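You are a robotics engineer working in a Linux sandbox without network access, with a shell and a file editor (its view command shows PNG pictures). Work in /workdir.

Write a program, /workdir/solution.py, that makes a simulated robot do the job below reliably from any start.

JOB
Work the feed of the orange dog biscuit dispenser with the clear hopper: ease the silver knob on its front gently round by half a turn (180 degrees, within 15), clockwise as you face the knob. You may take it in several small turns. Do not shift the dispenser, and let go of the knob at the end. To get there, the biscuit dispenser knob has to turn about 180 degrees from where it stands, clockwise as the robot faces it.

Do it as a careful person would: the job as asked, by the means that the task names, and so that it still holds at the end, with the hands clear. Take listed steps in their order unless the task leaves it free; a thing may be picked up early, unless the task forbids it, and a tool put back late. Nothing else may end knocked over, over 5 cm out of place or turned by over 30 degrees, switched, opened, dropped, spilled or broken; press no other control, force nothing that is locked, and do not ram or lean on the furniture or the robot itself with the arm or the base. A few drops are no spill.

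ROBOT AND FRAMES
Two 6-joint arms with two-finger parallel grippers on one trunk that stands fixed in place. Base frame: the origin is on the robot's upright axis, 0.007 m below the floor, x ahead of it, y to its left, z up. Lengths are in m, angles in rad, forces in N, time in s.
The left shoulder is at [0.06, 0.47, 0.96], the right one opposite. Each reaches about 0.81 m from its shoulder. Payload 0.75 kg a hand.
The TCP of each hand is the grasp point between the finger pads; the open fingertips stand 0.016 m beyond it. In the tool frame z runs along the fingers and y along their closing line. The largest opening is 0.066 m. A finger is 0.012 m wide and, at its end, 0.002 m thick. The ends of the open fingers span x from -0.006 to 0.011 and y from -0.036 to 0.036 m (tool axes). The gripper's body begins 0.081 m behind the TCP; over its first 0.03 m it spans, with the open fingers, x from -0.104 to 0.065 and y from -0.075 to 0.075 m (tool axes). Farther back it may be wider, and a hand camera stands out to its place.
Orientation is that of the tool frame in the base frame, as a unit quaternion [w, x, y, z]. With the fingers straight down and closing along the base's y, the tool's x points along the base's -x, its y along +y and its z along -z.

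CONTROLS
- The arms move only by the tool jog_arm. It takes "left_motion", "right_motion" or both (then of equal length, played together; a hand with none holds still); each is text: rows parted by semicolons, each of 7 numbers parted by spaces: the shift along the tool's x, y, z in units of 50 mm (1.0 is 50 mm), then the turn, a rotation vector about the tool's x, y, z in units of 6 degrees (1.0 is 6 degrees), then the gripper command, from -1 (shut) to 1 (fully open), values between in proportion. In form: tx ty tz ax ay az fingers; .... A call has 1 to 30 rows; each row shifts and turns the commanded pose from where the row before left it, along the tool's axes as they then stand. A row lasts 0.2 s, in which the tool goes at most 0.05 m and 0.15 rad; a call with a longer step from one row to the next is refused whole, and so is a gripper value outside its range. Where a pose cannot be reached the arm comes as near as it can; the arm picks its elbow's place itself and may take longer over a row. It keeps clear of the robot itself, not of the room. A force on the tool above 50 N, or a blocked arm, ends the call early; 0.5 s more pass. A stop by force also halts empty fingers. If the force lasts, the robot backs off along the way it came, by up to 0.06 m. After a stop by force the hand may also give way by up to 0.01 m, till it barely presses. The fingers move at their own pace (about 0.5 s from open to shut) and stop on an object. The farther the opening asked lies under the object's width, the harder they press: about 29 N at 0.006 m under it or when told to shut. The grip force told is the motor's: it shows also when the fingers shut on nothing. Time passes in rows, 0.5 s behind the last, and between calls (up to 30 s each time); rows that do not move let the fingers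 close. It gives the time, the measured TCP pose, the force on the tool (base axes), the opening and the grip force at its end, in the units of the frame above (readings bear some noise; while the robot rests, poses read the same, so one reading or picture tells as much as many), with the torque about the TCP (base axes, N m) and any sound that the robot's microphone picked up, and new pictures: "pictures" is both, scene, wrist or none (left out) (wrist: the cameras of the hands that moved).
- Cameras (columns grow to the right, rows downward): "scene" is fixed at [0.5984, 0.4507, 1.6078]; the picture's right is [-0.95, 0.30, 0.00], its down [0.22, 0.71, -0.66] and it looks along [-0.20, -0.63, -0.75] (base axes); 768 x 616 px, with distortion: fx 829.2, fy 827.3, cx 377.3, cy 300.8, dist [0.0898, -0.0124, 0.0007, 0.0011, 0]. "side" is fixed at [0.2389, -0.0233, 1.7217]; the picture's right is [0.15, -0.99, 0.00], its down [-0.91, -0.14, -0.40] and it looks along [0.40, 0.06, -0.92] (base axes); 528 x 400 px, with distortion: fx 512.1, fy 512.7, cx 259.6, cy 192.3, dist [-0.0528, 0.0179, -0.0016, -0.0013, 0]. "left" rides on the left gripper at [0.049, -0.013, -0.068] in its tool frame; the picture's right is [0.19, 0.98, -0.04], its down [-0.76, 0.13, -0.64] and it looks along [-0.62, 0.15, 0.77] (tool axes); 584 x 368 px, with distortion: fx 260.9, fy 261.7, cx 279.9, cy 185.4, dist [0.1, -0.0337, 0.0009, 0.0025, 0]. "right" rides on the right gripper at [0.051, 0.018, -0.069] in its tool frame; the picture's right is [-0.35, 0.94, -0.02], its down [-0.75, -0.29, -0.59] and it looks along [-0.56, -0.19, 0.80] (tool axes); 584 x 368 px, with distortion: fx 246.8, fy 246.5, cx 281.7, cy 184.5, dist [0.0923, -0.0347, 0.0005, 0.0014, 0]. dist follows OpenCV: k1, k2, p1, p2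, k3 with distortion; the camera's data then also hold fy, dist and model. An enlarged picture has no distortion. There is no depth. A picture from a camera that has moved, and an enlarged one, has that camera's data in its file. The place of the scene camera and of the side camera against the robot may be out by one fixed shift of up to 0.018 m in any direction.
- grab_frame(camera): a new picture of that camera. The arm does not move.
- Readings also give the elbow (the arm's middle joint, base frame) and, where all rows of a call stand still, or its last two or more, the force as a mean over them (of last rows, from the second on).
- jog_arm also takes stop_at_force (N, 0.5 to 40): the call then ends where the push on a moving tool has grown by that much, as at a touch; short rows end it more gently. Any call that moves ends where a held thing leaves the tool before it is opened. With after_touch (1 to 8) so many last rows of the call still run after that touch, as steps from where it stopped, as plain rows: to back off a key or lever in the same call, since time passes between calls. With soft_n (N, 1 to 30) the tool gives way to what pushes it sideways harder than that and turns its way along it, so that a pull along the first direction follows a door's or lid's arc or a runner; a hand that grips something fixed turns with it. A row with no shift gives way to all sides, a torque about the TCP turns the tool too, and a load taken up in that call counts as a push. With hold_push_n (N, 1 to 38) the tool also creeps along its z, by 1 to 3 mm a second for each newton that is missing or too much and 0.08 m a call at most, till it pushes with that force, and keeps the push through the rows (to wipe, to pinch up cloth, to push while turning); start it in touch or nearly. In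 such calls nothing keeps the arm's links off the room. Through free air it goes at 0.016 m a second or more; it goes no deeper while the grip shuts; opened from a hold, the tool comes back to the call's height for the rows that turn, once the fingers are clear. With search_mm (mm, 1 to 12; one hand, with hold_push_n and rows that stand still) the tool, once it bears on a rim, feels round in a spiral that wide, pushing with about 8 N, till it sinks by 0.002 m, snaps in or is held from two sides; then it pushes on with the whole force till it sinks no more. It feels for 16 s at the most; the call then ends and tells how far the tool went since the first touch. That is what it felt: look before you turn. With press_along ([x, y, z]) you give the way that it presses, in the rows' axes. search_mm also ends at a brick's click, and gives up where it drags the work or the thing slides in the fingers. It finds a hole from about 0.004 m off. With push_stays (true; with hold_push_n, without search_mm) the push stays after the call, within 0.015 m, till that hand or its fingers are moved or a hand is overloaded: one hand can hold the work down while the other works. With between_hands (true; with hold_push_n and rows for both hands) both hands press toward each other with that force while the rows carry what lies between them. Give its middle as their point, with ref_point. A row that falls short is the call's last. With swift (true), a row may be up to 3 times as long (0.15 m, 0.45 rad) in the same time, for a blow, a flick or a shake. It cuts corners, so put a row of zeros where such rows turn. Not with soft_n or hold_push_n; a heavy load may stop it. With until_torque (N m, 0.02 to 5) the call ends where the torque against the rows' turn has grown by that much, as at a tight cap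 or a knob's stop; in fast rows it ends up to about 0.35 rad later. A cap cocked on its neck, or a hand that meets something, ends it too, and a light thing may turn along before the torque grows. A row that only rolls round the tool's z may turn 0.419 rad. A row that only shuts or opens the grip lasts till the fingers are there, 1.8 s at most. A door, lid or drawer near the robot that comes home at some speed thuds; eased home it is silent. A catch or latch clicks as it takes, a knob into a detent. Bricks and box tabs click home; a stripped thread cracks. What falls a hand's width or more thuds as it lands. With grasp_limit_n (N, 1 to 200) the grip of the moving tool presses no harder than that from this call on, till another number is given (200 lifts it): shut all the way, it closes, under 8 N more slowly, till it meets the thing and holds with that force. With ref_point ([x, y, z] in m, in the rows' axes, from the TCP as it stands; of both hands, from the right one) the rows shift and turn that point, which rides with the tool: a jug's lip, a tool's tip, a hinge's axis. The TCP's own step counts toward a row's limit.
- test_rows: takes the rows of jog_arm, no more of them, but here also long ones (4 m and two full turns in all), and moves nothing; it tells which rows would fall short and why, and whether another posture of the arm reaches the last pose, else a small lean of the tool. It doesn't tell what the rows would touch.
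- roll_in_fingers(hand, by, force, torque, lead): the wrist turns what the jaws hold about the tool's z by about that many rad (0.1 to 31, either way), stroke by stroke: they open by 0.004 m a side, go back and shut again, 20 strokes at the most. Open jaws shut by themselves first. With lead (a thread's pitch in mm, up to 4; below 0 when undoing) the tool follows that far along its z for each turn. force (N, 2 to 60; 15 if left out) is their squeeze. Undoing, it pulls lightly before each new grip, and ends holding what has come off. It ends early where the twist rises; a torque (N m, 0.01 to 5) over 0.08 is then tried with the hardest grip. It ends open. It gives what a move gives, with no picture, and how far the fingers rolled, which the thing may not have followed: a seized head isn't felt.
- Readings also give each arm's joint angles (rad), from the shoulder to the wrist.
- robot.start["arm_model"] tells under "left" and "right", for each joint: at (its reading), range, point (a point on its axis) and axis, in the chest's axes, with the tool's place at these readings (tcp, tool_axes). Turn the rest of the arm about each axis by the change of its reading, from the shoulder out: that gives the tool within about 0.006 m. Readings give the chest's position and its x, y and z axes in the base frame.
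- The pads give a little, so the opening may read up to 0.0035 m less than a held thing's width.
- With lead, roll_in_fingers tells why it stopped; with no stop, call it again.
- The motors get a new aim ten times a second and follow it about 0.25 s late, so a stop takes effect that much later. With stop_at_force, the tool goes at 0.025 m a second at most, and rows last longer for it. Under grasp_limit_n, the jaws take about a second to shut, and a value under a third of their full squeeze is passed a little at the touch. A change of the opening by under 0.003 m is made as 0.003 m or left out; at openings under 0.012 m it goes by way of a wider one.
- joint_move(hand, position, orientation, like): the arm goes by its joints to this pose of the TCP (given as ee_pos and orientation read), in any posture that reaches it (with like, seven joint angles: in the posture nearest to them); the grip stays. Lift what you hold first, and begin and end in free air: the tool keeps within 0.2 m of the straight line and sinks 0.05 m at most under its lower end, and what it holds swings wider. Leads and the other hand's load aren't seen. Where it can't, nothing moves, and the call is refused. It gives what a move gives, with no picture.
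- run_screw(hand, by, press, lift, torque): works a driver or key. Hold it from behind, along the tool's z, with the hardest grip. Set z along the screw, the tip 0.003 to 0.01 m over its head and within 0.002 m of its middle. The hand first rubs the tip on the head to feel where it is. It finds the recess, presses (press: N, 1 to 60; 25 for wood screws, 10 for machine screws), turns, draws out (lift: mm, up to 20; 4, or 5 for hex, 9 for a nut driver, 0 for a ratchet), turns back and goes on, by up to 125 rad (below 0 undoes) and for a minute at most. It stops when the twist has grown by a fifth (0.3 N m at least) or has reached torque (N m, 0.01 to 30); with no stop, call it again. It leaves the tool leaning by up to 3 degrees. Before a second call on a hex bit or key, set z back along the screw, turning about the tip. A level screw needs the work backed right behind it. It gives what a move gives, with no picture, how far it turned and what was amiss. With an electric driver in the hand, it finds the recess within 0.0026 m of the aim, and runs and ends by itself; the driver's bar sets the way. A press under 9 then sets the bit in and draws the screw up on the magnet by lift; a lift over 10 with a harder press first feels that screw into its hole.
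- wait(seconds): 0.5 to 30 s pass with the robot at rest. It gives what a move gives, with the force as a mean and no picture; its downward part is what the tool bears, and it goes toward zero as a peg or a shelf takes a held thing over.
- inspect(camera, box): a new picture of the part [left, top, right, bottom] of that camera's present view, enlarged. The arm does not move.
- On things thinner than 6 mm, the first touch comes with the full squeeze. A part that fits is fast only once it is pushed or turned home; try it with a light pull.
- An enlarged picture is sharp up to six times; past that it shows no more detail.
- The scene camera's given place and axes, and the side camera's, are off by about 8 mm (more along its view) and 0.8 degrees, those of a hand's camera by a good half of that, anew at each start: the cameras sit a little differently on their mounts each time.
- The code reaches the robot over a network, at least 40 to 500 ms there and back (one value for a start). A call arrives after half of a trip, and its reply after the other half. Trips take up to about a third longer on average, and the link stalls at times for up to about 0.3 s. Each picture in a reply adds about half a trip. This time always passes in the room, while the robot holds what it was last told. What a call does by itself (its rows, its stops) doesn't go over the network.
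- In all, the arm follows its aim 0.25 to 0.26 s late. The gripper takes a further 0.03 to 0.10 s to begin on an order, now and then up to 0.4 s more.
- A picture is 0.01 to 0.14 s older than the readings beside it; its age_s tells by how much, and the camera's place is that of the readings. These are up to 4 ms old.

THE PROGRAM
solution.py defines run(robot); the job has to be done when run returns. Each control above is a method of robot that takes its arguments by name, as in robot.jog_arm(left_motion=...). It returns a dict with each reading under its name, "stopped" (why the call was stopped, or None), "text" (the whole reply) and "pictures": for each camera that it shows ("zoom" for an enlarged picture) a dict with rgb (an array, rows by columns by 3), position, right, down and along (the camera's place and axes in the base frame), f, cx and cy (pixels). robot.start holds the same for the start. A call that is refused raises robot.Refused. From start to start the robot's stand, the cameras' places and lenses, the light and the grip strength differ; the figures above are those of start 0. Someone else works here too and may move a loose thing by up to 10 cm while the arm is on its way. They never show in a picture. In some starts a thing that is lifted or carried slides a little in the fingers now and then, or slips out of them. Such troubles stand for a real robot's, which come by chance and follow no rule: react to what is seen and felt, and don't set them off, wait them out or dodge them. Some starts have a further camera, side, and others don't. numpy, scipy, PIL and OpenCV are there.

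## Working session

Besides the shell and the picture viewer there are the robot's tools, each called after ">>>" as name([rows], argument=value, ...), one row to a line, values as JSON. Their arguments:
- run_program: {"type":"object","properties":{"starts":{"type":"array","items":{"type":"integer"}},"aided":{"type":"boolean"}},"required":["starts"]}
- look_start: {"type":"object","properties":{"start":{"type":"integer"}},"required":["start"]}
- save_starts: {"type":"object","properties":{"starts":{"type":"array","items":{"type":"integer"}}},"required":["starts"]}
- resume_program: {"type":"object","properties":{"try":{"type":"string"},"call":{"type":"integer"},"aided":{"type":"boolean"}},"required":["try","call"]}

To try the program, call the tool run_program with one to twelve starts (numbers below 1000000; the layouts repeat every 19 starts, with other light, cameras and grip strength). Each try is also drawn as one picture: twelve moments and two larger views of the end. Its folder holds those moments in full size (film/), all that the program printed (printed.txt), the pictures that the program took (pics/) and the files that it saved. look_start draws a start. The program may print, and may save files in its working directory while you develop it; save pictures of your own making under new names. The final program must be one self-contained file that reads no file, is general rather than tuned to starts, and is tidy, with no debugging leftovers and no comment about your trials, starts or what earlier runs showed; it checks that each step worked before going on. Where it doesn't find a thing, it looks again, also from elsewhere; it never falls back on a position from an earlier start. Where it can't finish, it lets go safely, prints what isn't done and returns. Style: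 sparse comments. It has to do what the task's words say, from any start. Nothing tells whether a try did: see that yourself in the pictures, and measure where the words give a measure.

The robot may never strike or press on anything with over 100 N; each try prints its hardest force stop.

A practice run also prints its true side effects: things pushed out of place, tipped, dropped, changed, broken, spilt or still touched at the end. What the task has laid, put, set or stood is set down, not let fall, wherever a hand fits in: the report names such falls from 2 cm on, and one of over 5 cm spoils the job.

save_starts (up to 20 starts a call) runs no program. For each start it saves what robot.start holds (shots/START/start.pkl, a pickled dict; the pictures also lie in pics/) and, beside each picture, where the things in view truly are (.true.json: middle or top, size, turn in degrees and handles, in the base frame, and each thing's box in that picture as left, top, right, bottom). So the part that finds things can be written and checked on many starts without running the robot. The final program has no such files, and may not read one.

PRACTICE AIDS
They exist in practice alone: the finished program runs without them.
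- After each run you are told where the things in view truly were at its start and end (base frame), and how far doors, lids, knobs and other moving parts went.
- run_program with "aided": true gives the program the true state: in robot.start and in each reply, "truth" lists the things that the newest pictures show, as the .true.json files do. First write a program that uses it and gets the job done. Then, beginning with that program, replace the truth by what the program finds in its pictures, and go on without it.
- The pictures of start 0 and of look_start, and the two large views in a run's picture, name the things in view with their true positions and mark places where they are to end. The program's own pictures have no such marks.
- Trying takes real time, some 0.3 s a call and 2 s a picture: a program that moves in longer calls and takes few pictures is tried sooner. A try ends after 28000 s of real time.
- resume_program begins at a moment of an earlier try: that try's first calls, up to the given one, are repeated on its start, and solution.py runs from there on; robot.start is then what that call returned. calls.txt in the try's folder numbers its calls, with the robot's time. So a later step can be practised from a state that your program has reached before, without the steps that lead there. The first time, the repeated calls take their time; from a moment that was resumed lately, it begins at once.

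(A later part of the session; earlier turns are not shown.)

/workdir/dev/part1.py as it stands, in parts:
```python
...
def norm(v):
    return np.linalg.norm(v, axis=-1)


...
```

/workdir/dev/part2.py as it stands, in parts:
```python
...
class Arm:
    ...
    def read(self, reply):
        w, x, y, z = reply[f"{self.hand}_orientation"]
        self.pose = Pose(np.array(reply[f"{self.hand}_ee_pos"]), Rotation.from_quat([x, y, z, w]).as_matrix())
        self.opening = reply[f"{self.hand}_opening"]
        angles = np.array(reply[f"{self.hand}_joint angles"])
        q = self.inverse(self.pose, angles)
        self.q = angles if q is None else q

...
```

>>> run_program(starts=[2,3,4,11,12], aided=true)

```text
start 2: the program ran to its end; ended at 252 s after 139 calls; force stops 0; side effects: treats was pushed out of place; picture: runs/014_start2/film.png
truly, at the start (base frame, m): biscuit dispenser knob middle [0.637, -0.082, 0.971], turned to -0.0 degrees (shut 0.0, open 360.0); sown seed pot middle [0.456, -0.36, 0.906], turned 63.0 degrees; sown seed pot middle [0.55, -0.272, 0.906], turned 72.0 degrees; sown seed pot middle [0.541, -0.421, 0.906], turned 55.0 degrees; biscuit dispenser middle [0.658, -0.081, 1.034], turned -87.0 degrees; bottle capper bell middle [0.723, 0.135, 1.134], slid to 0.0 (shut 0.0, open 0.02)
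truly, at the end (base frame, m): biscuit dispenser knob middle [0.705, -0.071, 0.971], turned to 281.7 degrees (shut 0.0, open 360.0); biscuit dispenser middle [0.726, -0.069, 1.034], turned -86.0 degrees; bottle capper bell middle [0.723, 0.135, 1.134], slid to 0.0 (shut 0.0, open 0.02); sown seed pot middle [0.55, -0.272, 0.906], turned 72.0 degrees; bottle capper lever middle [0.675, 0.137, 1.365], turned to -0.0 degrees (shut 0.0, open 50.0); sown seed pot middle [0.456, -0.36, 0.906], turned 63.0 degrees; heated propagator switch middle [0.645, -0.392, 0.905], turned to -12.0 degrees (shut -12.0, open 12.0); heated propagator lid middle [0.78, -0.399, 0.993], turned to -0.0 degrees (shut 0.0, open 62.0); sown seed pot middle [0.541, -0.421, 0.906], turned 55.0 degrees; cider bottle middle [0.736, 0.265, 0.971], turned -112.0 degrees
truly, parts that move: biscuit dispenser knob turns from 0 (shut) to 360 (open) degrees: -0 at the start, -0 to 283.5 on the way, 281.7 at the end; bottle capper bell slides from 0 (shut) to 20 (open) mm: 0 at the start, 0 to 0 on the way, 0 at the end; heated propagator switch turns from -12 (shut) to 12 (open) degrees: -12 at the start, -12 to -12 on the way, -12 at the end; heated propagator lid turns from 0 (shut) to 62 (open) degrees: -0 at the start, -0 to -0 on the way, -0 at the end; bottle capper lever turns from 0 (shut) to 50 (open) degrees: -0 at the start, -0 to -0 on the way, -0 at the end
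pre-turn 95
pre-turned 98.0
Starting over: the fingers do not centre on the knob.
Done: the knob is turned 184 degrees clockwise and released.

start 3: the program ran to its end; ended at 225 s after 144 calls; force stops 0; side effects: none; picture: runs/014_start3/film.png
truly, at the start (base frame, m): biscuit dispenser knob middle [0.648, -0.059, 0.977], turned to -0.0 degrees (shut 0.0, open 360.0); sown seed pot middle [0.486, -0.346, 0.912], turned 52.0 degrees; sown seed pot middle [0.553, -0.22, 0.912], turned 98.0 degrees; sown seed pot middle [0.543, -0.486, 0.912], turned 62.0 degrees; bottle capper bell middle [0.702, 0.169, 1.139], slid to 0.0 (shut 0.0, open 0.02); heated propagator switch middle [0.664, -0.362, 0.911], turned to -12.0 degrees (shut -12.0, open 12.0); biscuit dispenser middle [0.669, -0.056, 1.039], turned -83.0 degrees
truly, at the end (base frame, m): biscuit dispenser knob middle [0.681, -0.047, 0.977], turned to 230.6 degrees (shut 0.0, open 360.0); biscuit dispenser middle [0.702, -0.045, 1.039], turned -84.0 degrees; sown seed pot middle [0.553, -0.22, 0.912], turned 98.0 degrees; bottle capper bell middle [0.702, 0.169, 1.139], slid to 0.0 (shut 0.0, open 0.02); sown seed pot middle [0.486, -0.346, 0.912], turned 52.0 degrees; bottle capper lever middle [0.654, 0.168, 1.371], turned to -0.0 degrees (shut 0.0, open 50.0); heated propagator switch middle [0.664, -0.362, 0.911], turned to -12.0 degrees (shut -12.0, open 12.0); heated propagator lid middle [0.798, -0.359, 0.999], turned to -0.0 degrees (shut 0.0, open 62.0)
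truly, parts that move: biscuit dispenser knob turns from 0 (shut) to 360 (open) degrees: -0 at the start, -0 to 230.6 on the way, 230.6 at the end; bottle capper bell slides from 0 (shut) to 20 (open) mm: 0 at the start, 0 to 0 on the way, 0 at the end; heated propagator switch turns from -12 (shut) to 12 (open) degrees: -12 at the start, -12 to -12 on the way, -12 at the end; heated propagator lid turns from 0 (shut) to 62 (open) degrees: -0 at the start, -0 to -0 on the way, -0 at the end; bottle capper lever turns from 0 (shut) to 50 (open) degrees: -0 at the start, -0 to -0 on the way, -0 at the end
pre-turn 50
pre-turned 51.49999999999999
Starting over: the knob does not follow the fingers.
Done: the knob is turned 180 degrees clockwise and released.

start 4: the program ran to its end; ended at 271 s after 152 calls; force stops 0; side effects: none; picture: runs/014_start4/film.png
truly, at the start (base frame, m): biscuit dispenser knob middle [0.637, 0.061, 0.967], turned to 0.0 degrees (shut 0.0, open 360.0); sown seed pot middle [0.512, -0.076, 0.902], turned 107.0 degrees; sown seed pot middle [0.47, -0.255, 0.902], turned 133.0 degrees; bottle capper bell middle [0.689, 0.276, 1.13], slid to 0.0 (shut 0.0, open 0.02); cider bottle middle [0.648, 0.404, 0.967], turned -50.0 degrees; sown seed pot middle [0.475, -0.38, 0.902], turned 94.0 degrees; bottle capper lever middle [0.641, 0.274, 1.361], turned to -0.0 degrees (shut 0.0, open 50.0); biscuit dispenser middle [0.657, 0.056, 1.03], turned -105.0 degrees; cider bottle middle [0.655, 0.497, 0.967], turned -76.0 degrees
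truly, at the end (base frame, m): biscuit dispenser knob middle [0.639, 0.062, 0.967], turned to 312.5 degrees (shut 0.0, open 360.0); biscuit dispenser middle [0.659, 0.056, 1.03], turned -107.0 degrees; bottle capper bell middle [0.689, 0.276, 1.13], slid to 0.0 (shut 0.0, open 0.02); sown seed pot middle [0.512, -0.076, 0.902], turned 107.0 degrees; bottle capper lever middle [0.641, 0.274, 1.361], turned to -0.0 degrees (shut 0.0, open 50.0); sown seed pot middle [0.47, -0.255, 0.902], turned 133.0 degrees; sown seed pot middle [0.475, -0.38, 0.902], turned 94.0 degrees; cider bottle middle [0.648, 0.404, 0.967], turned -50.0 degrees; cider bottle middle [0.766, 0.418, 0.967], turned -38.0 degrees; heated propagator switch middle [0.659, -0.256, 0.901], turned to -12.0 degrees (shut -12.0, open 12.0)
truly, parts that move: biscuit dispenser knob turns from 0 (shut) to 360 (open) degrees: 0 at the start, 0 to 315.9 on the way, 312.5 at the end; bottle capper bell slides from 0 (shut) to 20 (open) mm: 0 at the start, 0 to 0 on the way, 0 at the end; bottle capper lever turns from 0 (shut) to 50 (open) degrees: -0 at the start, -0 to -0 on the way, -0 at the end; heated propagator switch turns from -12 (shut) to 12 (open) degrees: -12 at the start, -12 to -12 on the way, -12 at the end; heated propagator lid turns from 0 (shut) to 62 (open) degrees: -0 at the start, -0 to -0 on the way, -0 at the end
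pre-turn 135
pre-turned 133.5
Starting over: the knob does not follow the fingers.
Done: the knob is turned 179 degrees clockwise and released.

start 11: the program ran to its end; ended at 238 s after 143 calls; force stops 0; side effects: none; picture: runs/014_start11/film.png
truly, at the start (base frame, m): biscuit dispenser knob middle [0.685, -0.056, 0.967], turned to -0.0 degrees (shut 0.0, open 360.0); sown seed pot middle [0.488, -0.354, 0.902], turned 49.0 degrees; sown seed pot middle [0.544, -0.254, 0.902], turned 29.0 degrees; sown seed pot middle [0.499, -0.471, 0.902], turned 112.0 degrees
truly, at the end (base frame, m): biscuit dispenser knob middle [0.686, -0.054, 0.967], turned to 313.1 degrees (shut 0.0, open 360.0); biscuit dispenser middle [0.707, -0.054, 1.03], turned -89.0 degrees; sown seed pot middle [0.544, -0.254, 0.902], turned 29.0 degrees; bottle capper bell middle [0.759, 0.171, 1.13], slid to 0.0 (shut 0.0, open 0.02); sown seed pot middle [0.488, -0.354, 0.902], turned 49.0 degrees; heated propagator switch middle [0.667, -0.353, 0.901], turned to -12.0 degrees (shut -12.0, open 12.0); heated propagator lid middle [0.801, -0.364, 0.989], turned to -0.0 degrees (shut 0.0, open 62.0); heated propagator middle [0.787, -0.363, 0.877], turned -95.0 degrees
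truly, parts that move: biscuit dispenser knob turns from 0 (shut) to 360 (open) degrees: -0 at the start, -0 to 313.1 on the way, 313.1 at the end; heated propagator switch turns from -12 (shut) to 12 (open) degrees: -12 at the start, -12 to -12 on the way, -12 at the end; heated propagator lid turns from 0 (shut) to 62 (open) degrees: -0 at the start, -0 to -0 on the way, -0 at the end; bottle capper bell slides from 0 (shut) to 20 (open) mm: 0 at the start, 0 to 0 on the way, 0 at the end; bottle capper lever turns from 0 (shut) to 50 (open) degrees: -0 at the start, -0 to -0 on the way, -0 at the end
pre-turn 135
pre-turned 135.99999999999997
Starting over: the knob does not follow the fingers.
Done: the knob is turned 177 degrees clockwise and released.

start 12: the program ran to its end; ended at 535 s after 355 calls; force stops 0; side effects: treats was pushed out of place; picture: runs/014_start12/film.png
truly, at the start (base frame, m): biscuit dispenser knob middle [0.646, -0.018, 0.976], turned to -0.0 degrees (shut 0.0, open 360.0); sown seed pot middle [0.561, -0.248, 0.911], turned 89.0 degrees; sown seed pot middle [0.533, -0.353, 0.911], turned 95.0 degrees; sown seed pot middle [0.623, -0.405, 0.911], turned 118.0 degrees; heated propagator switch middle [0.7, -0.31, 0.909], turned to -12.0 degrees (shut -12.0, open 12.0)
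truly, at the end (base frame, m): biscuit dispenser knob middle [0.693, 0.011, 0.976], turned to 275.6 degrees (shut 0.0, open 360.0); bottle capper bell middle [0.707, 0.222, 1.138], slid to 0.0 (shut 0.0, open 0.02); biscuit dispenser middle [0.714, 0.014, 1.038], turned -82.0 degrees; bottle capper lever middle [0.659, 0.218, 1.369], turned to -0.0 degrees (shut 0.0, open 50.0); sown seed pot middle [0.561, -0.248, 0.911], turned 89.0 degrees; cider bottle middle [0.669, 0.382, 0.976], turned -89.0 degrees; sown seed pot middle [0.533, -0.353, 0.911], turned 95.0 degrees; cider bottle middle [0.808, 0.346, 0.976], turned -28.0 degrees
truly, parts that move: biscuit dispenser knob turns from 0 (shut) to 360 (open) degrees: -0 at the start, -0 to 275.6 on the way, 275.6 at the end; heated propagator switch turns from -12 (shut) to 12 (open) degrees: -12 at the start, -12 to -12 on the way, -12 at the end; heated propagator lid turns from 0 (shut) to 62 (open) degrees: -0 at the start, -0 to -0 on the way, -0 at the end; bottle capper bell slides from 0 (shut) to 20 (open) mm: 0 at the start, 0 to 0 on the way, 0 at the end; bottle capper lever turns from 0 (shut) to 50 (open) degrees: -0 at the start, -0 to -0 on the way, -0 at the end
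pre-turn 95
pre-turned 94.5
Starting over: the knob does not follow the fingers.
Starting over: the knob does not follow the fingers.
Starting over: the pose is out of the arm's reach.
Done: the knob is turned 181 degrees clockwise and released.
```

```bash
cd /workdir/dev && cat > moved.py <<'E'
import sys,re,numpy as np
for d in sys.argv[1:]:
    t=open(d+'/dbg.txt').read().split('\n'); prev=None; print('==',d); k=0
    for i,l in enumerate(t):
        m=re.search(r'\((-?[\d.]+), (\[.*\])\)$',l)
        if m:
            p=np.array(eval(m[2]))
            if prev is not None and np.linalg.norm(p-prev)>0.0025:
                for x in t[i-(9 if k==0 else 0):i+(5 if k==0 else 1)]:
                    if not x.startswith(('calib',)): print(re.sub(' +',' ',x)[:128 if not x.startswith('move') else 45])
                k+=1
            prev=p
E
python3 moved.py ../runs/014_start2 ../runs/014_start3 ../runs/014_start12
```

```text
== ../runs/014_start2
move err [-1. 1.3 -1.8] [-0.3 0. -0.1] [[-2, 
 #70 jog_arm right t=125.3 F [12.3 12.4 -5.9] o 0.0362 0.0 (200.6, [0.644, -0.082, 0.971])
move err [-0.3 -0.5 -1.5] [-0.2 0.1 -0.1] [[-
sight#71 [647.7 -96.4 964.9] d [-1.1 -1.2 -2.3] rot [4. 2. 0.2] fin 20.5 pad [-74.5 0.5 16.9]
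plan right 0 14 [0.78, 0.74, 0.0, 1.23, 1.54, -0.73, -1.2] [-101.5 112. ]
 #72 jog_arm right t=132.8 F [-15.2 -15.7 2.7] o 0.0362 0.1 (200.6, [0.644, -0.082, 0.971])
move err [-0.6 -0.6 -0.4] [-51.8 -1.4 14.9] [
sight#73 [648.7 -96.6 967.2] d [ 1. -0.1 2.3] rot [4.2 1.9 0.7] fin 21.0 pad [-47.4 -0.3 4.6]
 #74 jog_arm right t=136.6 F [-21.3 -15.5 3.9] o 0.0364 0.0 (202.5, [0.655, -0.078, 0.971])
move err [-3.9 4.8 2.7] [-49.3 -1.7 14.1] [[-
 #75 jog_arm right t=137.9 F [10.1 10. -1.4] o 0.0364 0.3 (203.8, [0.656, -0.078, 0.971])
sight#76 [659.1 -91.8 967.8] d [10.4 4.7 0.6] rot [4.4 1.9 0. ] fin 31.5 pad [-30.8 0.3 1.4]
 #77 jog_arm right t=141.7 F [-24.6 -16.7 4.5] o 0.0364 0.0 (205.2, [0.667, -0.076, 0.971])
 #77 jog_arm right t=141.7 F [-24.6 -16.7 4.5] o 0.0364 0.0 (205.2, [0.667, -0.076, 0.971])
 #80 jog_arm right t=146.5 F [-25. -18. 5.] o 0.0362 0.0 (210.3, [0.678, -0.073, 0.971])
 #83 jog_arm right t=151.3 F [-23.6 -16.6 4.9] o 0.036 0.1 (212.1, [0.688, -0.072, 0.971])
 #86 jog_arm right t=155.9 F [-22.5 -13.5 5.6] o 0.036 0.1 (214.7, [0.698, -0.071, 0.971])
 #89 jog_arm right t=160.5 F [-26.5 -17.8 6.1] o 0.036 0.0 (217.4, [0.706, -0.071, 0.971])
 #92 jog_arm right t=165.3 F [-27.6 -18.1 6.1] o 0.036 0.1 (220.1, [0.713, -0.07, 0.971])
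== ../runs/014_start3
move err [ 0.1 0.1 -2.1] [-0.1 0.3 -0. ] [[-2
 #56 jog_arm right t=88.4 F [12.6 16.2 -5.8] o 0.0358 0.0 (199.7, [0.656, -0.058, 0.977])
move err [ 0.1 -0.4 0.8] [ 0.6 0.1 -0.1] [[-2
sight#57 [645. -30.9 990.1] d [0.7 3. 3.8] rot [-6.4 -4. 10.6] fin 19.5 pad [-76.3 -3. 14.2]
plan right 0 14 [0.83, 0.82, 0.0, 1.07, 1.47, -0.67, -1.41] [-89.5 112. ]
 #58 jog_arm right t=95.2 F [-13.5 -14.6 1.6] o 0.0358 0.0 (199.7, [0.656, -0.058, 0.977])
move err [ 0.1 -0.7 0.2] [-41.7 -6.6 7.8] [[-
sight#59 [644.4 -33.6 988.8] d [-0.5 -2.7 -1.2] rot [-6.6 -3.6 10.3] fin 20.0 pad [-44.9 1.5 8.5]
 #60 jog_arm right t=98.2 F [-20.3 -16.1 3.3] o 0.0358 0.0 (204.6, [0.666, -0.053, 0.977])
move err [-3.8 4.5 2.1] [-36.5 -5.7 7.3] [[-7
 #61 jog_arm right t=99.2 F [-5.8 -5.6 -0.7] o 0.0358 0.1 (205.0, [0.666, -0.053, 0.977])
sight#62 [654.8 -30.8 987.8] d [10.4 2.8 -1. ] rot [-6.4 -3.6 9.5] fin 24.0 pad [-30.4 3.6 4.1]
 #63 jog_arm right t=101.8 F [-16.9 -16.2 2.4] o 0.0358 0.2 (208.9, [0.676, -0.052, 0.977])
 #63 jog_arm right t=101.8 F [-16.9 -16.2 2.4] o 0.0358 0.2 (208.9, [0.676, -0.052, 0.977])
 #106 jog_arm right t=167.2 F [-21. -16.5 3.9] o 0.0364 0.0 (205.2, [0.688, -0.046, 0.977])
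== ../runs/014_start12
move err [-0.6 0.2 -3.3] [0.3 0.5 0. ] [[-4, 
 #192 jog_arm right t=279.0 F [16.5 16.2 -4.7] o 0.0364 0.0 (200.3, [0.655, -0.014, 0.976])
move err [0.7 0.2 1.5] [-0. -0.3 0.4] [[-4, 3
sight#193 [653.3 -29.2 973.9] d [ 0. -1.8 -0.3] rot [-2.3 0.6 9.8] fin 20.5 pad [-74.1 1.5 18.4]
plan right 0 12 [0.82, 0.86, 0.0, 1.01, 1.54, -0.64, -1.4] [-90. 112.]
 #194 jog_arm right t=286.1 F [-14.4 -16.5 3.2] o 0.0364 0.1 (200.3, [0.655, -0.014, 0.976])
move err [ 1.7 -1.2 -1.2] [-44.3 -7.4 10. ] [
sight#195 [653.4 -29. 974.9] d [0.1 0.2 1. ] rot [-2. 0.5 9.8] fin 20.0 pad [-44.2 -1.6 4.1]
 #196 jog_arm right t=289.1 F [-18.4 -17.7 3.6] o 0.0364 0.1 (202.6, [0.661, -0.011, 0.976])
move err [-0.4 0.4 -0.2] [-38.5 -6.4 9. ] [[-
 #197 jog_arm right t=290.2 F [-5.3 -4.6 -0.8] o 0.0364 0.3 (202.6, [0.661, -0.011, 0.976])
sight#198 [658.2 -25.2 974.4] d [ 4.8 3.7 -0.4] rot [-1.9 0.7 9.6] fin 22.0 pad [-22. -2.5 0.2]
 #199 jog_arm right t=292.9 F [-24.6 -24.1 3.6] o 0.0367 0.9 (203.8, [0.662, -0.01, 0.976])
 #202 jog_arm right t=296.5 F [-25.2 -23. 4. ] o 0.0367 1.5 (205.6, [0.666, -0.007, 0.976])
 #205 jog_arm right t=300.2 F [-23.8 -22.2 4.9] o 0.0364 0.1 (207.8, [0.669, -0.005, 0.976])
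 #316 jog_arm right t=478.7 F [-25.7 -20.9 3.8] o 0.0357 1.2 (204.6, [0.682, 0.004, 0.976])
 #319 jog_arm right t=482.3 F [-27. -21. 6.2] o 0.0357 0.1 (208.0, [0.691, 0.009, 0.976])
 #322 jog_arm right t=485.7 F [-20.6 -21.4 4. ] o 0.0357 0.0 (210.6, [0.7, 0.013, 0.976])
```

```bash
cd /workdir/dev && cat part1.py
```

```text
"""Turn the biscuit dispenser's knob half a turn clockwise."""
from collections import namedtuple
from contextlib import suppress
from itertools import permutations, product

import cv2
import numpy as np
from scipy.ndimage import map_coordinates
from scipy.spatial.transform import Rotation

X, Y, Z = np.eye(3)
DEG = np.pi / 180

# Dispenser frame: origin on the knob's axis, x into the housing, z up.
# A box is (low corner, high corner, edge radius). Positive knob angles are clockwise.
BODY = ((0.007, -0.075, -0.115), (0.138, 0.075, 0.045), 0.011)
TRAY = ((-0.1145, -0.075, -0.115), (0.007, 0.075, -0.090), 0.003)
HOPPER = ((0.007, -0.065, 0.045), (0.138, 0.065, 0.240), 0.0)
FIN = ((-0.026, -0.025, -0.005), (-0.0025, 0.025, 0.005), 0.002)
FIN_FRONT, DISC_FRONT, DISC_RADIUS = FIN[0][0], FIN[1][0], 0.0237

KNOB_HEIGHTS = (0.90, 1.06)

# End of a finger in the tool frame, y from its pad: three corners at the tip, three behind.
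TIP = 0.016
FINGER = np.array([[-0.0014, 0, TIP], [0.0084, 0, TIP], [0.0084, 0.0022, TIP],
                   [-0.0129, 0.0033, -TIP], [0.0173, 0.0033, -TIP], [0.0149, 0.0161, -TIP]])


class Setback(Exception):
    """A step did not work; the hand backs off and looks again."""


# ---------------------------------------------------------------- geometry

def rot(vector):
    return Rotation.from_rotvec(vector).as_matrix()


def rotvec(matrix):
    return Rotation.from_matrix(matrix).as_rotvec()


def norm(v):
    return np.linalg.norm(v, axis=-1)


def unit(v):
    return v / np.maximum(norm(v), 1e-12)[..., None]


def fold(angle):
    """The fin looks the same every half turn: reduce to within a quarter turn of zero."""
    return (angle + np.pi / 2) % np.pi - np.pi / 2


class Pose(namedtuple("Pose", "p R")):
    def outer(self, points):
        return np.asarray(points) @ self.R.T + self.p

    def inner(self, points):
        return (np.asarray(points) - self.p) @ self.R

    def then(self, other):
        return Pose(self.outer(other.p), self.R @ other.R)

    def to(self, other):
        return Pose(self.inner(other.p), self.R.T @ other.R)

    def line_to(self, other, step):
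        """Evenly spaced poses from this one to the other, both included."""
        shift, turn = self.inner(other.p), rotvec(self.R.T @ other.R)
        count = int(max(norm(shift) / step, norm(turn) / 0.12)) + 2
        return [self.then(Pose(shift * s, rot(turn * s))) for s in np.linspace(0, 1, count)]

    @property
    def yaw(self):
        return np.arctan2(self.R[1, 0], self.R[0, 0])


class Outline:
    """Silhouette of a convex solid with rounded edges, as seen from eye."""

    def __init__(self, corners, eye, radius=0.0, ends=None):
        self.eye, self.radius = eye, radius
        pairs = np.array([p for p in permutations(range(len(corners)), 2) if ends is None or min(p) < ends])
        a, b = corners[pairs.T]
        tangent = unit(b - a)
        across = np.cross(tangent, eye - a)
        sine = np.minimum(radius / np.maximum(norm(across), 1e-9), 1)[:, None]
        normals = np.sqrt(1 - sine ** 2) * unit(across) + sine * np.cross(unit(across), tangent)
        outermost = (normals @ corners.T).max(1) < (normals * a).sum(1) + 1e-8
        self.a, self.b, self.normals = a[outermost], b[outermost], normals[outermost]

    @classmethod
    def of_box(cls, box, eye, turn=0.0):
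        low, high, radius = box
        corners = np.array(list(product(*zip(np.add(low, radius), np.subtract(high, radius)))))
        return cls(corners @ rot(X * turn).T, eye, radius)

    def covers(self, points, margin):
        return ((points - self.eye) @ self.normals.T < margin).all(-1)

    def edges(self, step, trim):
        """Rows of (point, tangent, outward normal)."""
        rows = []
        for a, b, normal in zip(self.a, self.b, self.normals):
            length, tangent = norm(b - a), unit(b - a)
            for s in np.linspace(trim, length - trim, max(0, int((length - 2 * trim) / step + 1))):
                rows.append([a + s * tangent + self.radius * normal, tangent, normal])
        return np.reshape(rows, (-1, 3, 3))


def housing_edges(eye):
    """Outline of body and tray; the normals point away from the orange."""
    body, tray, hopper = (Outline.of_box(box, eye) for box in (BODY, TRAY, HOPPER))
    parts = ((body.edges(0.004, 0.002), tray), (tray.edges(0.005, 0.012), body))
    rows = np.vstack([e[~other.covers(e[:, 0], 0.003)] for e, other in parts])
    behind = (rows[:, 0, 0] > 0.02) | (eye[0] > -0.02)
    return rows[~(behind & hopper.covers(rows[:, 0], 0.0))]


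def disc_edges(eye, fin):
    """Rim of the knob's disc; the normals point away from the orange."""
    angles = np.arange(72) * 5 * DEG
    out = np.outer(np.cos(angles), Y) + np.outer(np.sin(angles), Z)
    rows = np.stack([DISC_RADIUS * out + DISC_FRONT * X, np.cross(out, X), -out], 1)
    return rows[~Outline.of_box(FIN, eye, fin).covers(rows[:, 0], 0.002)]


def finger_outlines(eye, opening):
    return [Outline((FINGER + Y * opening / 2) * [1, side, 1], eye, ends=3) for side in (-1, 1)]


def finger_edges(eye, opening):
    """Outline of both fingertips; the normals point into the dark."""
    rows = np.vstack([o.edges(0.002, 0.0018) for o in finger_outlines(eye, opening)])
    return rows * [[1], [1], [-1]]


# ---------------------------------------------------------------- vision

def sample(image, uv):
    return map_coordinates(image, [uv[..., 1], uv[..., 0]], order=1, mode="nearest")


def blur(image, sigma):
    return cv2.GaussianBlur(image, (0, 0), sigma)


class View:
    """A picture with its camera; for a hand camera also the tool's pose and opening."""

    def __init__(self, picture, tool=None, opening=None):
        axes = np.array([picture["right"], picture["down"], picture["along"]]).T
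        self.pose = Pose(np.array(picture["position"], float), rot(rotvec(axes)))
        self.tool, self.opening = tool, opening
        self.focal = np.array([picture["f"], picture.get("fy", picture["f"])])
        self.centre = np.array([picture["cx"], picture["cy"]])
        self.dist = np.r_[picture.get("dist", []), np.zeros(5)][:5]
        self.rgb = blur(picture["rgb"].astype(np.float32), 0.8)
        self.size = np.array(self.rgb.shape[1::-1])
        red, green, blue = cv2.split(self.rgb)
        chroma, light = red - (green + blue) / 2, self.rgb.max(2)
        # Of each pair, the first ignores shading and the second places edges without bias.
        self.orange = (chroma / (red + 15), chroma / (blur(red, 8) + 15))
        self.light = (np.log(light + 20), light / (blur(light, 10) + 20))

    def project(self, points):
        d = self.pose.inner(points)
        x, y = np.moveaxis(d[..., :2] / np.maximum(d[..., 2:], 1e-3), -1, 0)
        k1, k2, p1, p2, k3 = self.dist
        r2 = np.minimum(x * x + y * y, 2.5)
        k = 1 + r2 * (k1 + r2 * (k2 + r2 * k3)) + np.clip(2 * (p1 * y + p2 * x), -0.05, 0.05)
        return np.stack([x * k + p2 * r2, y * k + p1 * r2], -1) * self.focal + self.centre

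    def inside(self, uv, margin=4):
        return ((uv >= margin) & (uv < self.size - margin)).all(-1)

    def clear_of_fingers(self, points):
        if self.tool is None:
            return np.ones(points.shape[:-1], bool)
        one, other = finger_outlines(self.tool.inner(self.pose.p), self.opening)
        points = self.tool.inner(points)
        return ~(one.covers(points, 0.002) | other.covers(points, 0.002))

    def unhidden(self, edges, pose):
        return edges[self.clear_of_fingers(pose.outer(edges[:, 0]))]

    def trace(self, edges, pose):
        """Edge points in the room and in the picture, with their normals in the picture."""
        points = pose.outer(edges[:, 0])
        uv = self.project(points)
        tangent, across = (self.project(points + 1e-4 * edges[:, k] @ pose.R.T) - uv for k in (1, 2))
        normal = unit(tangent)[:, ::-1] * [1, -1]
        return points, uv, normal * np.sign((across * normal).sum(1))[:, None]


def find_steps(image, uv, normal, reach):
    """Offset and height of the clearest downward step along each normal."""
    s = np.arange(-reach - 1, reach + 1.01, 0.5)
    values = sample(image, uv[:, None] + s[:, None] * normal[:, None])
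    drop, s = values[:, :-4] - values[:, 4:], s[2:-2]
    best = np.clip((drop * (1 - 0.5 * (s / reach) ** 2)).argmax(1), 1, len(s) - 2)
    a, b, c = (drop[np.arange(len(uv)), best + k] for k in (-1, 0, 1))
    return s[best] + 0.5 * np.clip(0.5 * (a - c) / np.minimum(a - 2 * b + c, -1e-6), -1, 1), b


def align(groups, pose, prior, spread, reaches):
    """Fit a pose to picture edges. groups(pose) lists (view, image pair, edges).

    Returns the pose and, for each group, how many points matched and how many were in view."""
    for reach in reaches:
        A, b = [np.diag(1 / spread)], [np.r_[prior.p - pose.p, rotvec(prior.R @ pose.R.T)] / spread]
        support = []
        for view, images, edges in groups(pose):
            points, uv, normal = view.trace(edges, pose)
            offset, height = find_steps(images[reach <= 3], uv, normal, reach)
            found = view.inside(uv) & (height > 0.06)
            tolerance = np.clip(0.001 * view.focal[0] / norm(pose.p - view.pose.p), 1.5, 2.5)
            support.append(((found & (abs(offset) < tolerance)).sum(), view.inside(uv).sum()))
            moves = [*np.eye(3), *(np.cross(axis, points - pose.p) for axis in np.eye(3))]
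            J = np.stack([((view.project(points + 1e-5 * m) - uv) * normal).sum(1) / 1e-5 for m in moves], 1)
            weight = found / (1 + (2.5 * offset / reach) ** 2)
            A.append(J * weight[:, None])
            b.append(offset * weight)
        step = np.linalg.lstsq(np.vstack(A), np.concatenate(b), rcond=None)[0]
        pose = Pose(pose.p + step[:3], rot(step[3:]) @ pose.R)
    return pose, np.array(support)


def contrast(view, image, edges, pose, shifts, width, cap):
    """For each shift of the pose, the mean step in the image across the edges."""
    points, _, normal = view.trace(edges, pose)
    uv = view.project(points + shifts[:, None])
    step = sample(image, uv - width * normal) - sample(image, uv + width * normal)
    return (np.clip(step, -cap / 2, cap) * view.inside(uv)).sum(1) / (cap * max(len(edges), 1))


def grid(*axes):
    return np.stack(np.meshgrid(*axes, indexing="ij"), -1).reshape(-1, len(axes))


def orange_mask(view):
    """About 1 on orange and red, -1 elsewhere, whatever the picture's colour cast."""
    pale = (view.orange[0] < np.percentile(view.orange[0], 70)) & (view.rgb.max(2) > np.median(view.rgb))
    white = view.rgb[pale].mean(0) if pale.any() else np.ones(3)
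    red, green, blue = cv2.split(view.rgb * (white.mean() / white).astype(np.float32))
    return np.clip(((red - (green + blue) / 2) / (red + 15) - 0.19) / 0.09, -1, 1)


def colour_score(view, mask, knobs, R):
    """High with orange on tray and body, but neither around the tray nor on the fin."""
    patches = [(1.0, grid([-0.10, -0.07, -0.04], [-0.06, -0.02, 0.02, 0.06], [-0.10])),
               (0.7, grid([0.018], [-0.06, 0.06], [-0.09, -0.05, -0.01, 0.035])),
               (0.3, grid([0.07, 0.12], [-0.066, 0.066], [-0.06, 0.03])),
               (0.3, grid([0.03, 0.11], [-0.04, 0.04], [0.23])),
               (-0.5, grid([-0.135], [-0.06, -0.02, 0.02, 0.06], [-0.10])),
               (-0.7, grid([-0.10, -0.07, -0.04], [-0.10, 0.10], [-0.10])),
               (-0.4, grid([-0.018, -0.010], [-0.008, 0.008], [0.003]))]
    score = 0
    for weight, points in patches:
        uv = view.project(knobs[..., None, :] + points @ R.T)
        score = score + weight * (sample(mask, uv) * view.inside(uv)).mean(-1)
    return score


def shifts_along_view(view, pose, across, deep):
    ray = unit(pose.p - view.pose.p)
    side = unit(np.cross(ray, view.pose.R[:, 1]))
    return grid(across, across, deep) @ np.array([side, np.cross(ray, side), ray])


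def best_apart(rated, count, distance):
    """The best poses of (score, pose) pairs, with distance(a, b) over 1 between any two."""
    kept = []
    for _, pose in sorted(rated, key=lambda item: -item[0]):
        if len(kept) < count and all(distance(pose, other) > 1 for other in kept):
            kept.append(pose)
    return kept


def rough_places(view, mask):
    """Candidate poses: the whole workspace is searched by colour, the best spots by outline."""
    trays = grid(np.arange(0.25, 0.95, 0.012), np.arange(-0.6, 0.6, 0.012), np.arange(*KNOB_HEIGHTS, 0.025) - 0.09)
    uv = view.project(trays)
    trays = trays[view.inside(uv) & (sample(blur(mask, 12), uv) > -0.3)]
    rated = []
    for R in rot(np.outer(np.arange(-80, 81, 8) * DEG, Z)):
        knobs = trays + R @ [0.065, 0, 0.10]
        score = colour_score(view, mask, knobs, R)
        rated += [(score[i], Pose(knobs[i], R)) for i in np.argsort(-score)[:100] if score[i] > 1.2]

    def bearing_apart(a, b):
        return norm(unit(a.p - view.pose.p) - unit(b.p - view.pose.p)) / 0.1 + abs(a.yaw - b.yaw) / 0.6

    places = []
    for spot in best_apart(rated, 3, bearing_apart):
        shifts = shifts_along_view(view, spot, np.arange(-6, 7) * 0.004, np.arange(-4, 5) * 0.03)
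        heights = spot.p[2] + shifts[:, 2]
        shifts = shifts[(heights > KNOB_HEIGHTS[0]) & (heights < KNOB_HEIGHTS[1] + 0.02)]
        width = 0.005 * view.focal[0] / norm(spot.p - view.pose.p)
        soft, near = blur(mask, width / 2), []
        for R in rot(np.outer(spot.yaw + np.arange(-21, 22, 3) * DEG, Z)):
            pose = Pose(spot.p, R)
            score = contrast(view, soft, housing_edges(pose.inner(view.pose.p))[::2], pose, shifts, width, 2)
            top = np.argsort(-score)[:20]
            score = score[top] + 0.15 * colour_score(view, mask, spot.p + shifts[top], R)
            near += [(s, Pose(spot.p + shift, R)) for s, shift in zip(score, shifts[top])]
        places += best_apart(near, 2, lambda a, b: norm(a.p - b.p) / 0.04 + abs(a.yaw - b.yaw) / 0.1)
    return places


def locate_in(view):
    """The dispenser's pose from one distant picture and a weight for it, or None."""
    def groups(pose):
        eye = pose.inner(view.pose.p)
        fin = Outline.of_box(FIN, eye).edges(0.004, 0.002) * [[1], [1], [-1]]
        parts = (housing_edges(eye), fin[fin[:, 0, 0] < FIN_FRONT + 0.003])
        return [(view, (mask / 4, view.orange[1]), view.unhidden(e, pose)) for e in parts]

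    mask = orange_mask(view)
    tilt = 0.008 if view.tool is None else 0.04
    spread = np.array([0.02, 0.02, 0.03, tilt, tilt, 0.1])
    best = None
    for guess in rough_places(view, mask):
        pose, support = align(groups, guess, guess, spread, (9, 6, 5, 3, 3))
        matched, seen = support[0]
        colour = colour_score(view, mask, pose.p, pose.R)
        weight = matched * matched / max(seen, 1) * (colour - 1.2)
        if matched >= max(30, 0.35 * seen) and colour > 1.6 and (best is None or weight > best[1]):
            best = pose, weight
    return best


def locate(views):
    """The upright pose on which the pictures agree, or None."""
    found = [(view, *result) for view in views for result in [locate_in(view)] if result]
    if not found:
        return None
    best = max(found, key=lambda item: item[2])[1]
    found = [f for f in found if norm(f[1].p - best.p) < 0.06 and abs(f[1].yaw - best.yaw) < 10 * DEG]
    rays = [unit(pose.p - view.pose.p) for view, pose, _ in found]
    trust = [weight * (np.eye(3) - 0.8 * np.outer(ray, ray)) for ray, (_, _, weight) in zip(rays, found)]
    p = np.linalg.solve(sum(trust), sum(W @ pose.p for W, (_, pose, _) in zip(trust, found)))
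    return Pose(p, rot(Z * np.average([f[1].yaw for f in found], weights=[f[2] for f in found])))


def calibrate(views):
    """Where the fingers appear in the tool frame, if the hand camera's given place is believed."""
    def groups(pose):
        return [(v, v.light, finger_edges(pose.inner(v.pose.p), v.opening)) for v in views]

    given = Pose(np.zeros(3), np.eye(3))
    shifts = grid(*[np.arange(-8, 9) * 0.002] * 3)
    score = np.mean([contrast(v, im[0], e[::2], given, shifts, 4, 0.5) for v, im, e in groups(given)], 0)
    guess = Pose(shifts[np.argmax(score - 0.005 * (norm(shifts) / 0.005) ** 2)], given.R)
    pose, support = align(groups, guess, given, np.repeat([0.005, 0.008], 3), (8, 6, 5, 3, 3, 3))
    if support[:, 0].sum() < 0.5 * support[:, 1].sum():
        raise Setback("the hand camera does not show the fingers clearly")
    return pose


def fin_angle(view, pose):
    """Direction of the straight lines on the fin's front, and how much it stands out."""
    angles = np.arange(-90, 90, 0.5) * DEG
    strip = grid([FIN_FRONT + 0.001], np.linspace(-0.021, 0.021, 22), np.linspace(-0.008, 0.008, 33))
    points = pose.outer(np.einsum("aij,pj->api", rot(np.outer(angles, X)), strip)).reshape(-1, 22, 33, 3)
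    uv = view.project(points)
    shown = view.inside(uv) & view.clear_of_fingers(points)
    shade = sample(np.log(view.rgb[..., 1] + 20), uv)
    slope = np.clip(shade[..., 2:] - shade[..., :-2], -0.15, 0.15) * (shown[..., 2:] & shown[..., :-2])
    score = (slope.mean(1) ** 2).sum(1)
    best = angles[score.argmax()]
    return best, score.max() / max(score[abs(fold(angles - best)) > 25 * DEG].max(), 1e-9)


def sight(view, guess, doubt, fin):
    """Refine the dispenser's pose, off by up to doubt, and the fin's angle (None if unclear)."""
    def groups(pose):
        eye = pose.inner(view.pose.p)
        parts = (((hue, hue), disc_edges(eye, fin)), ((np.minimum(hue, 0.4), chroma), housing_edges(eye)))
        return [(view, images, view.unhidden(e, pose)) for images, e in parts]

    hue, chroma = view.orange
    deep = np.linspace(-0.6 * doubt, 0.6 * doubt, 3 + 2 * int(doubt / 0.018))
    shifts = shifts_along_view(view, guess, np.arange(-doubt, doubt + 1e-6, 0.002), deep)
    score = sum(contrast(view, im[0], e[::2], guess, shifts, 4, 0.25) for _, im, e in groups(guess))
    rated = [(score[i], Pose(guess.p + shifts[i], guess.R)) for i in np.argsort(-score)[:200]]
    spread = np.repeat([doubt / 3, 0.005 + doubt / 2], 3)
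    fits = [align(groups, start, guess, spread, (12, 10, 8, 6, 5, 4, 3))
            for start in best_apart(rated, 4, lambda a, b: 2 * norm(a.p - b.p) / doubt)]
    pose, _ = max(fits, key=lambda fit: fit[1][:, 0].sum())
    angle, clarity = fin_angle(view, pose)
    fin = angle if clarity > 1.5 else fin
    pose, (disc, housing) = align(groups, pose, guess, spread, (5, 3, 3, 3))
    matched, seen = disc + housing
    if disc[0] < max(8, 0.3 * disc[1]) or matched < max(12 + 600 * doubt, 0.6 * seen):
        raise Setback("the hand camera does not show the knob where it was expected")
    angle, clarity = fin_angle(view, pose)
    return pose, angle if clarity > 1.5 else None
```

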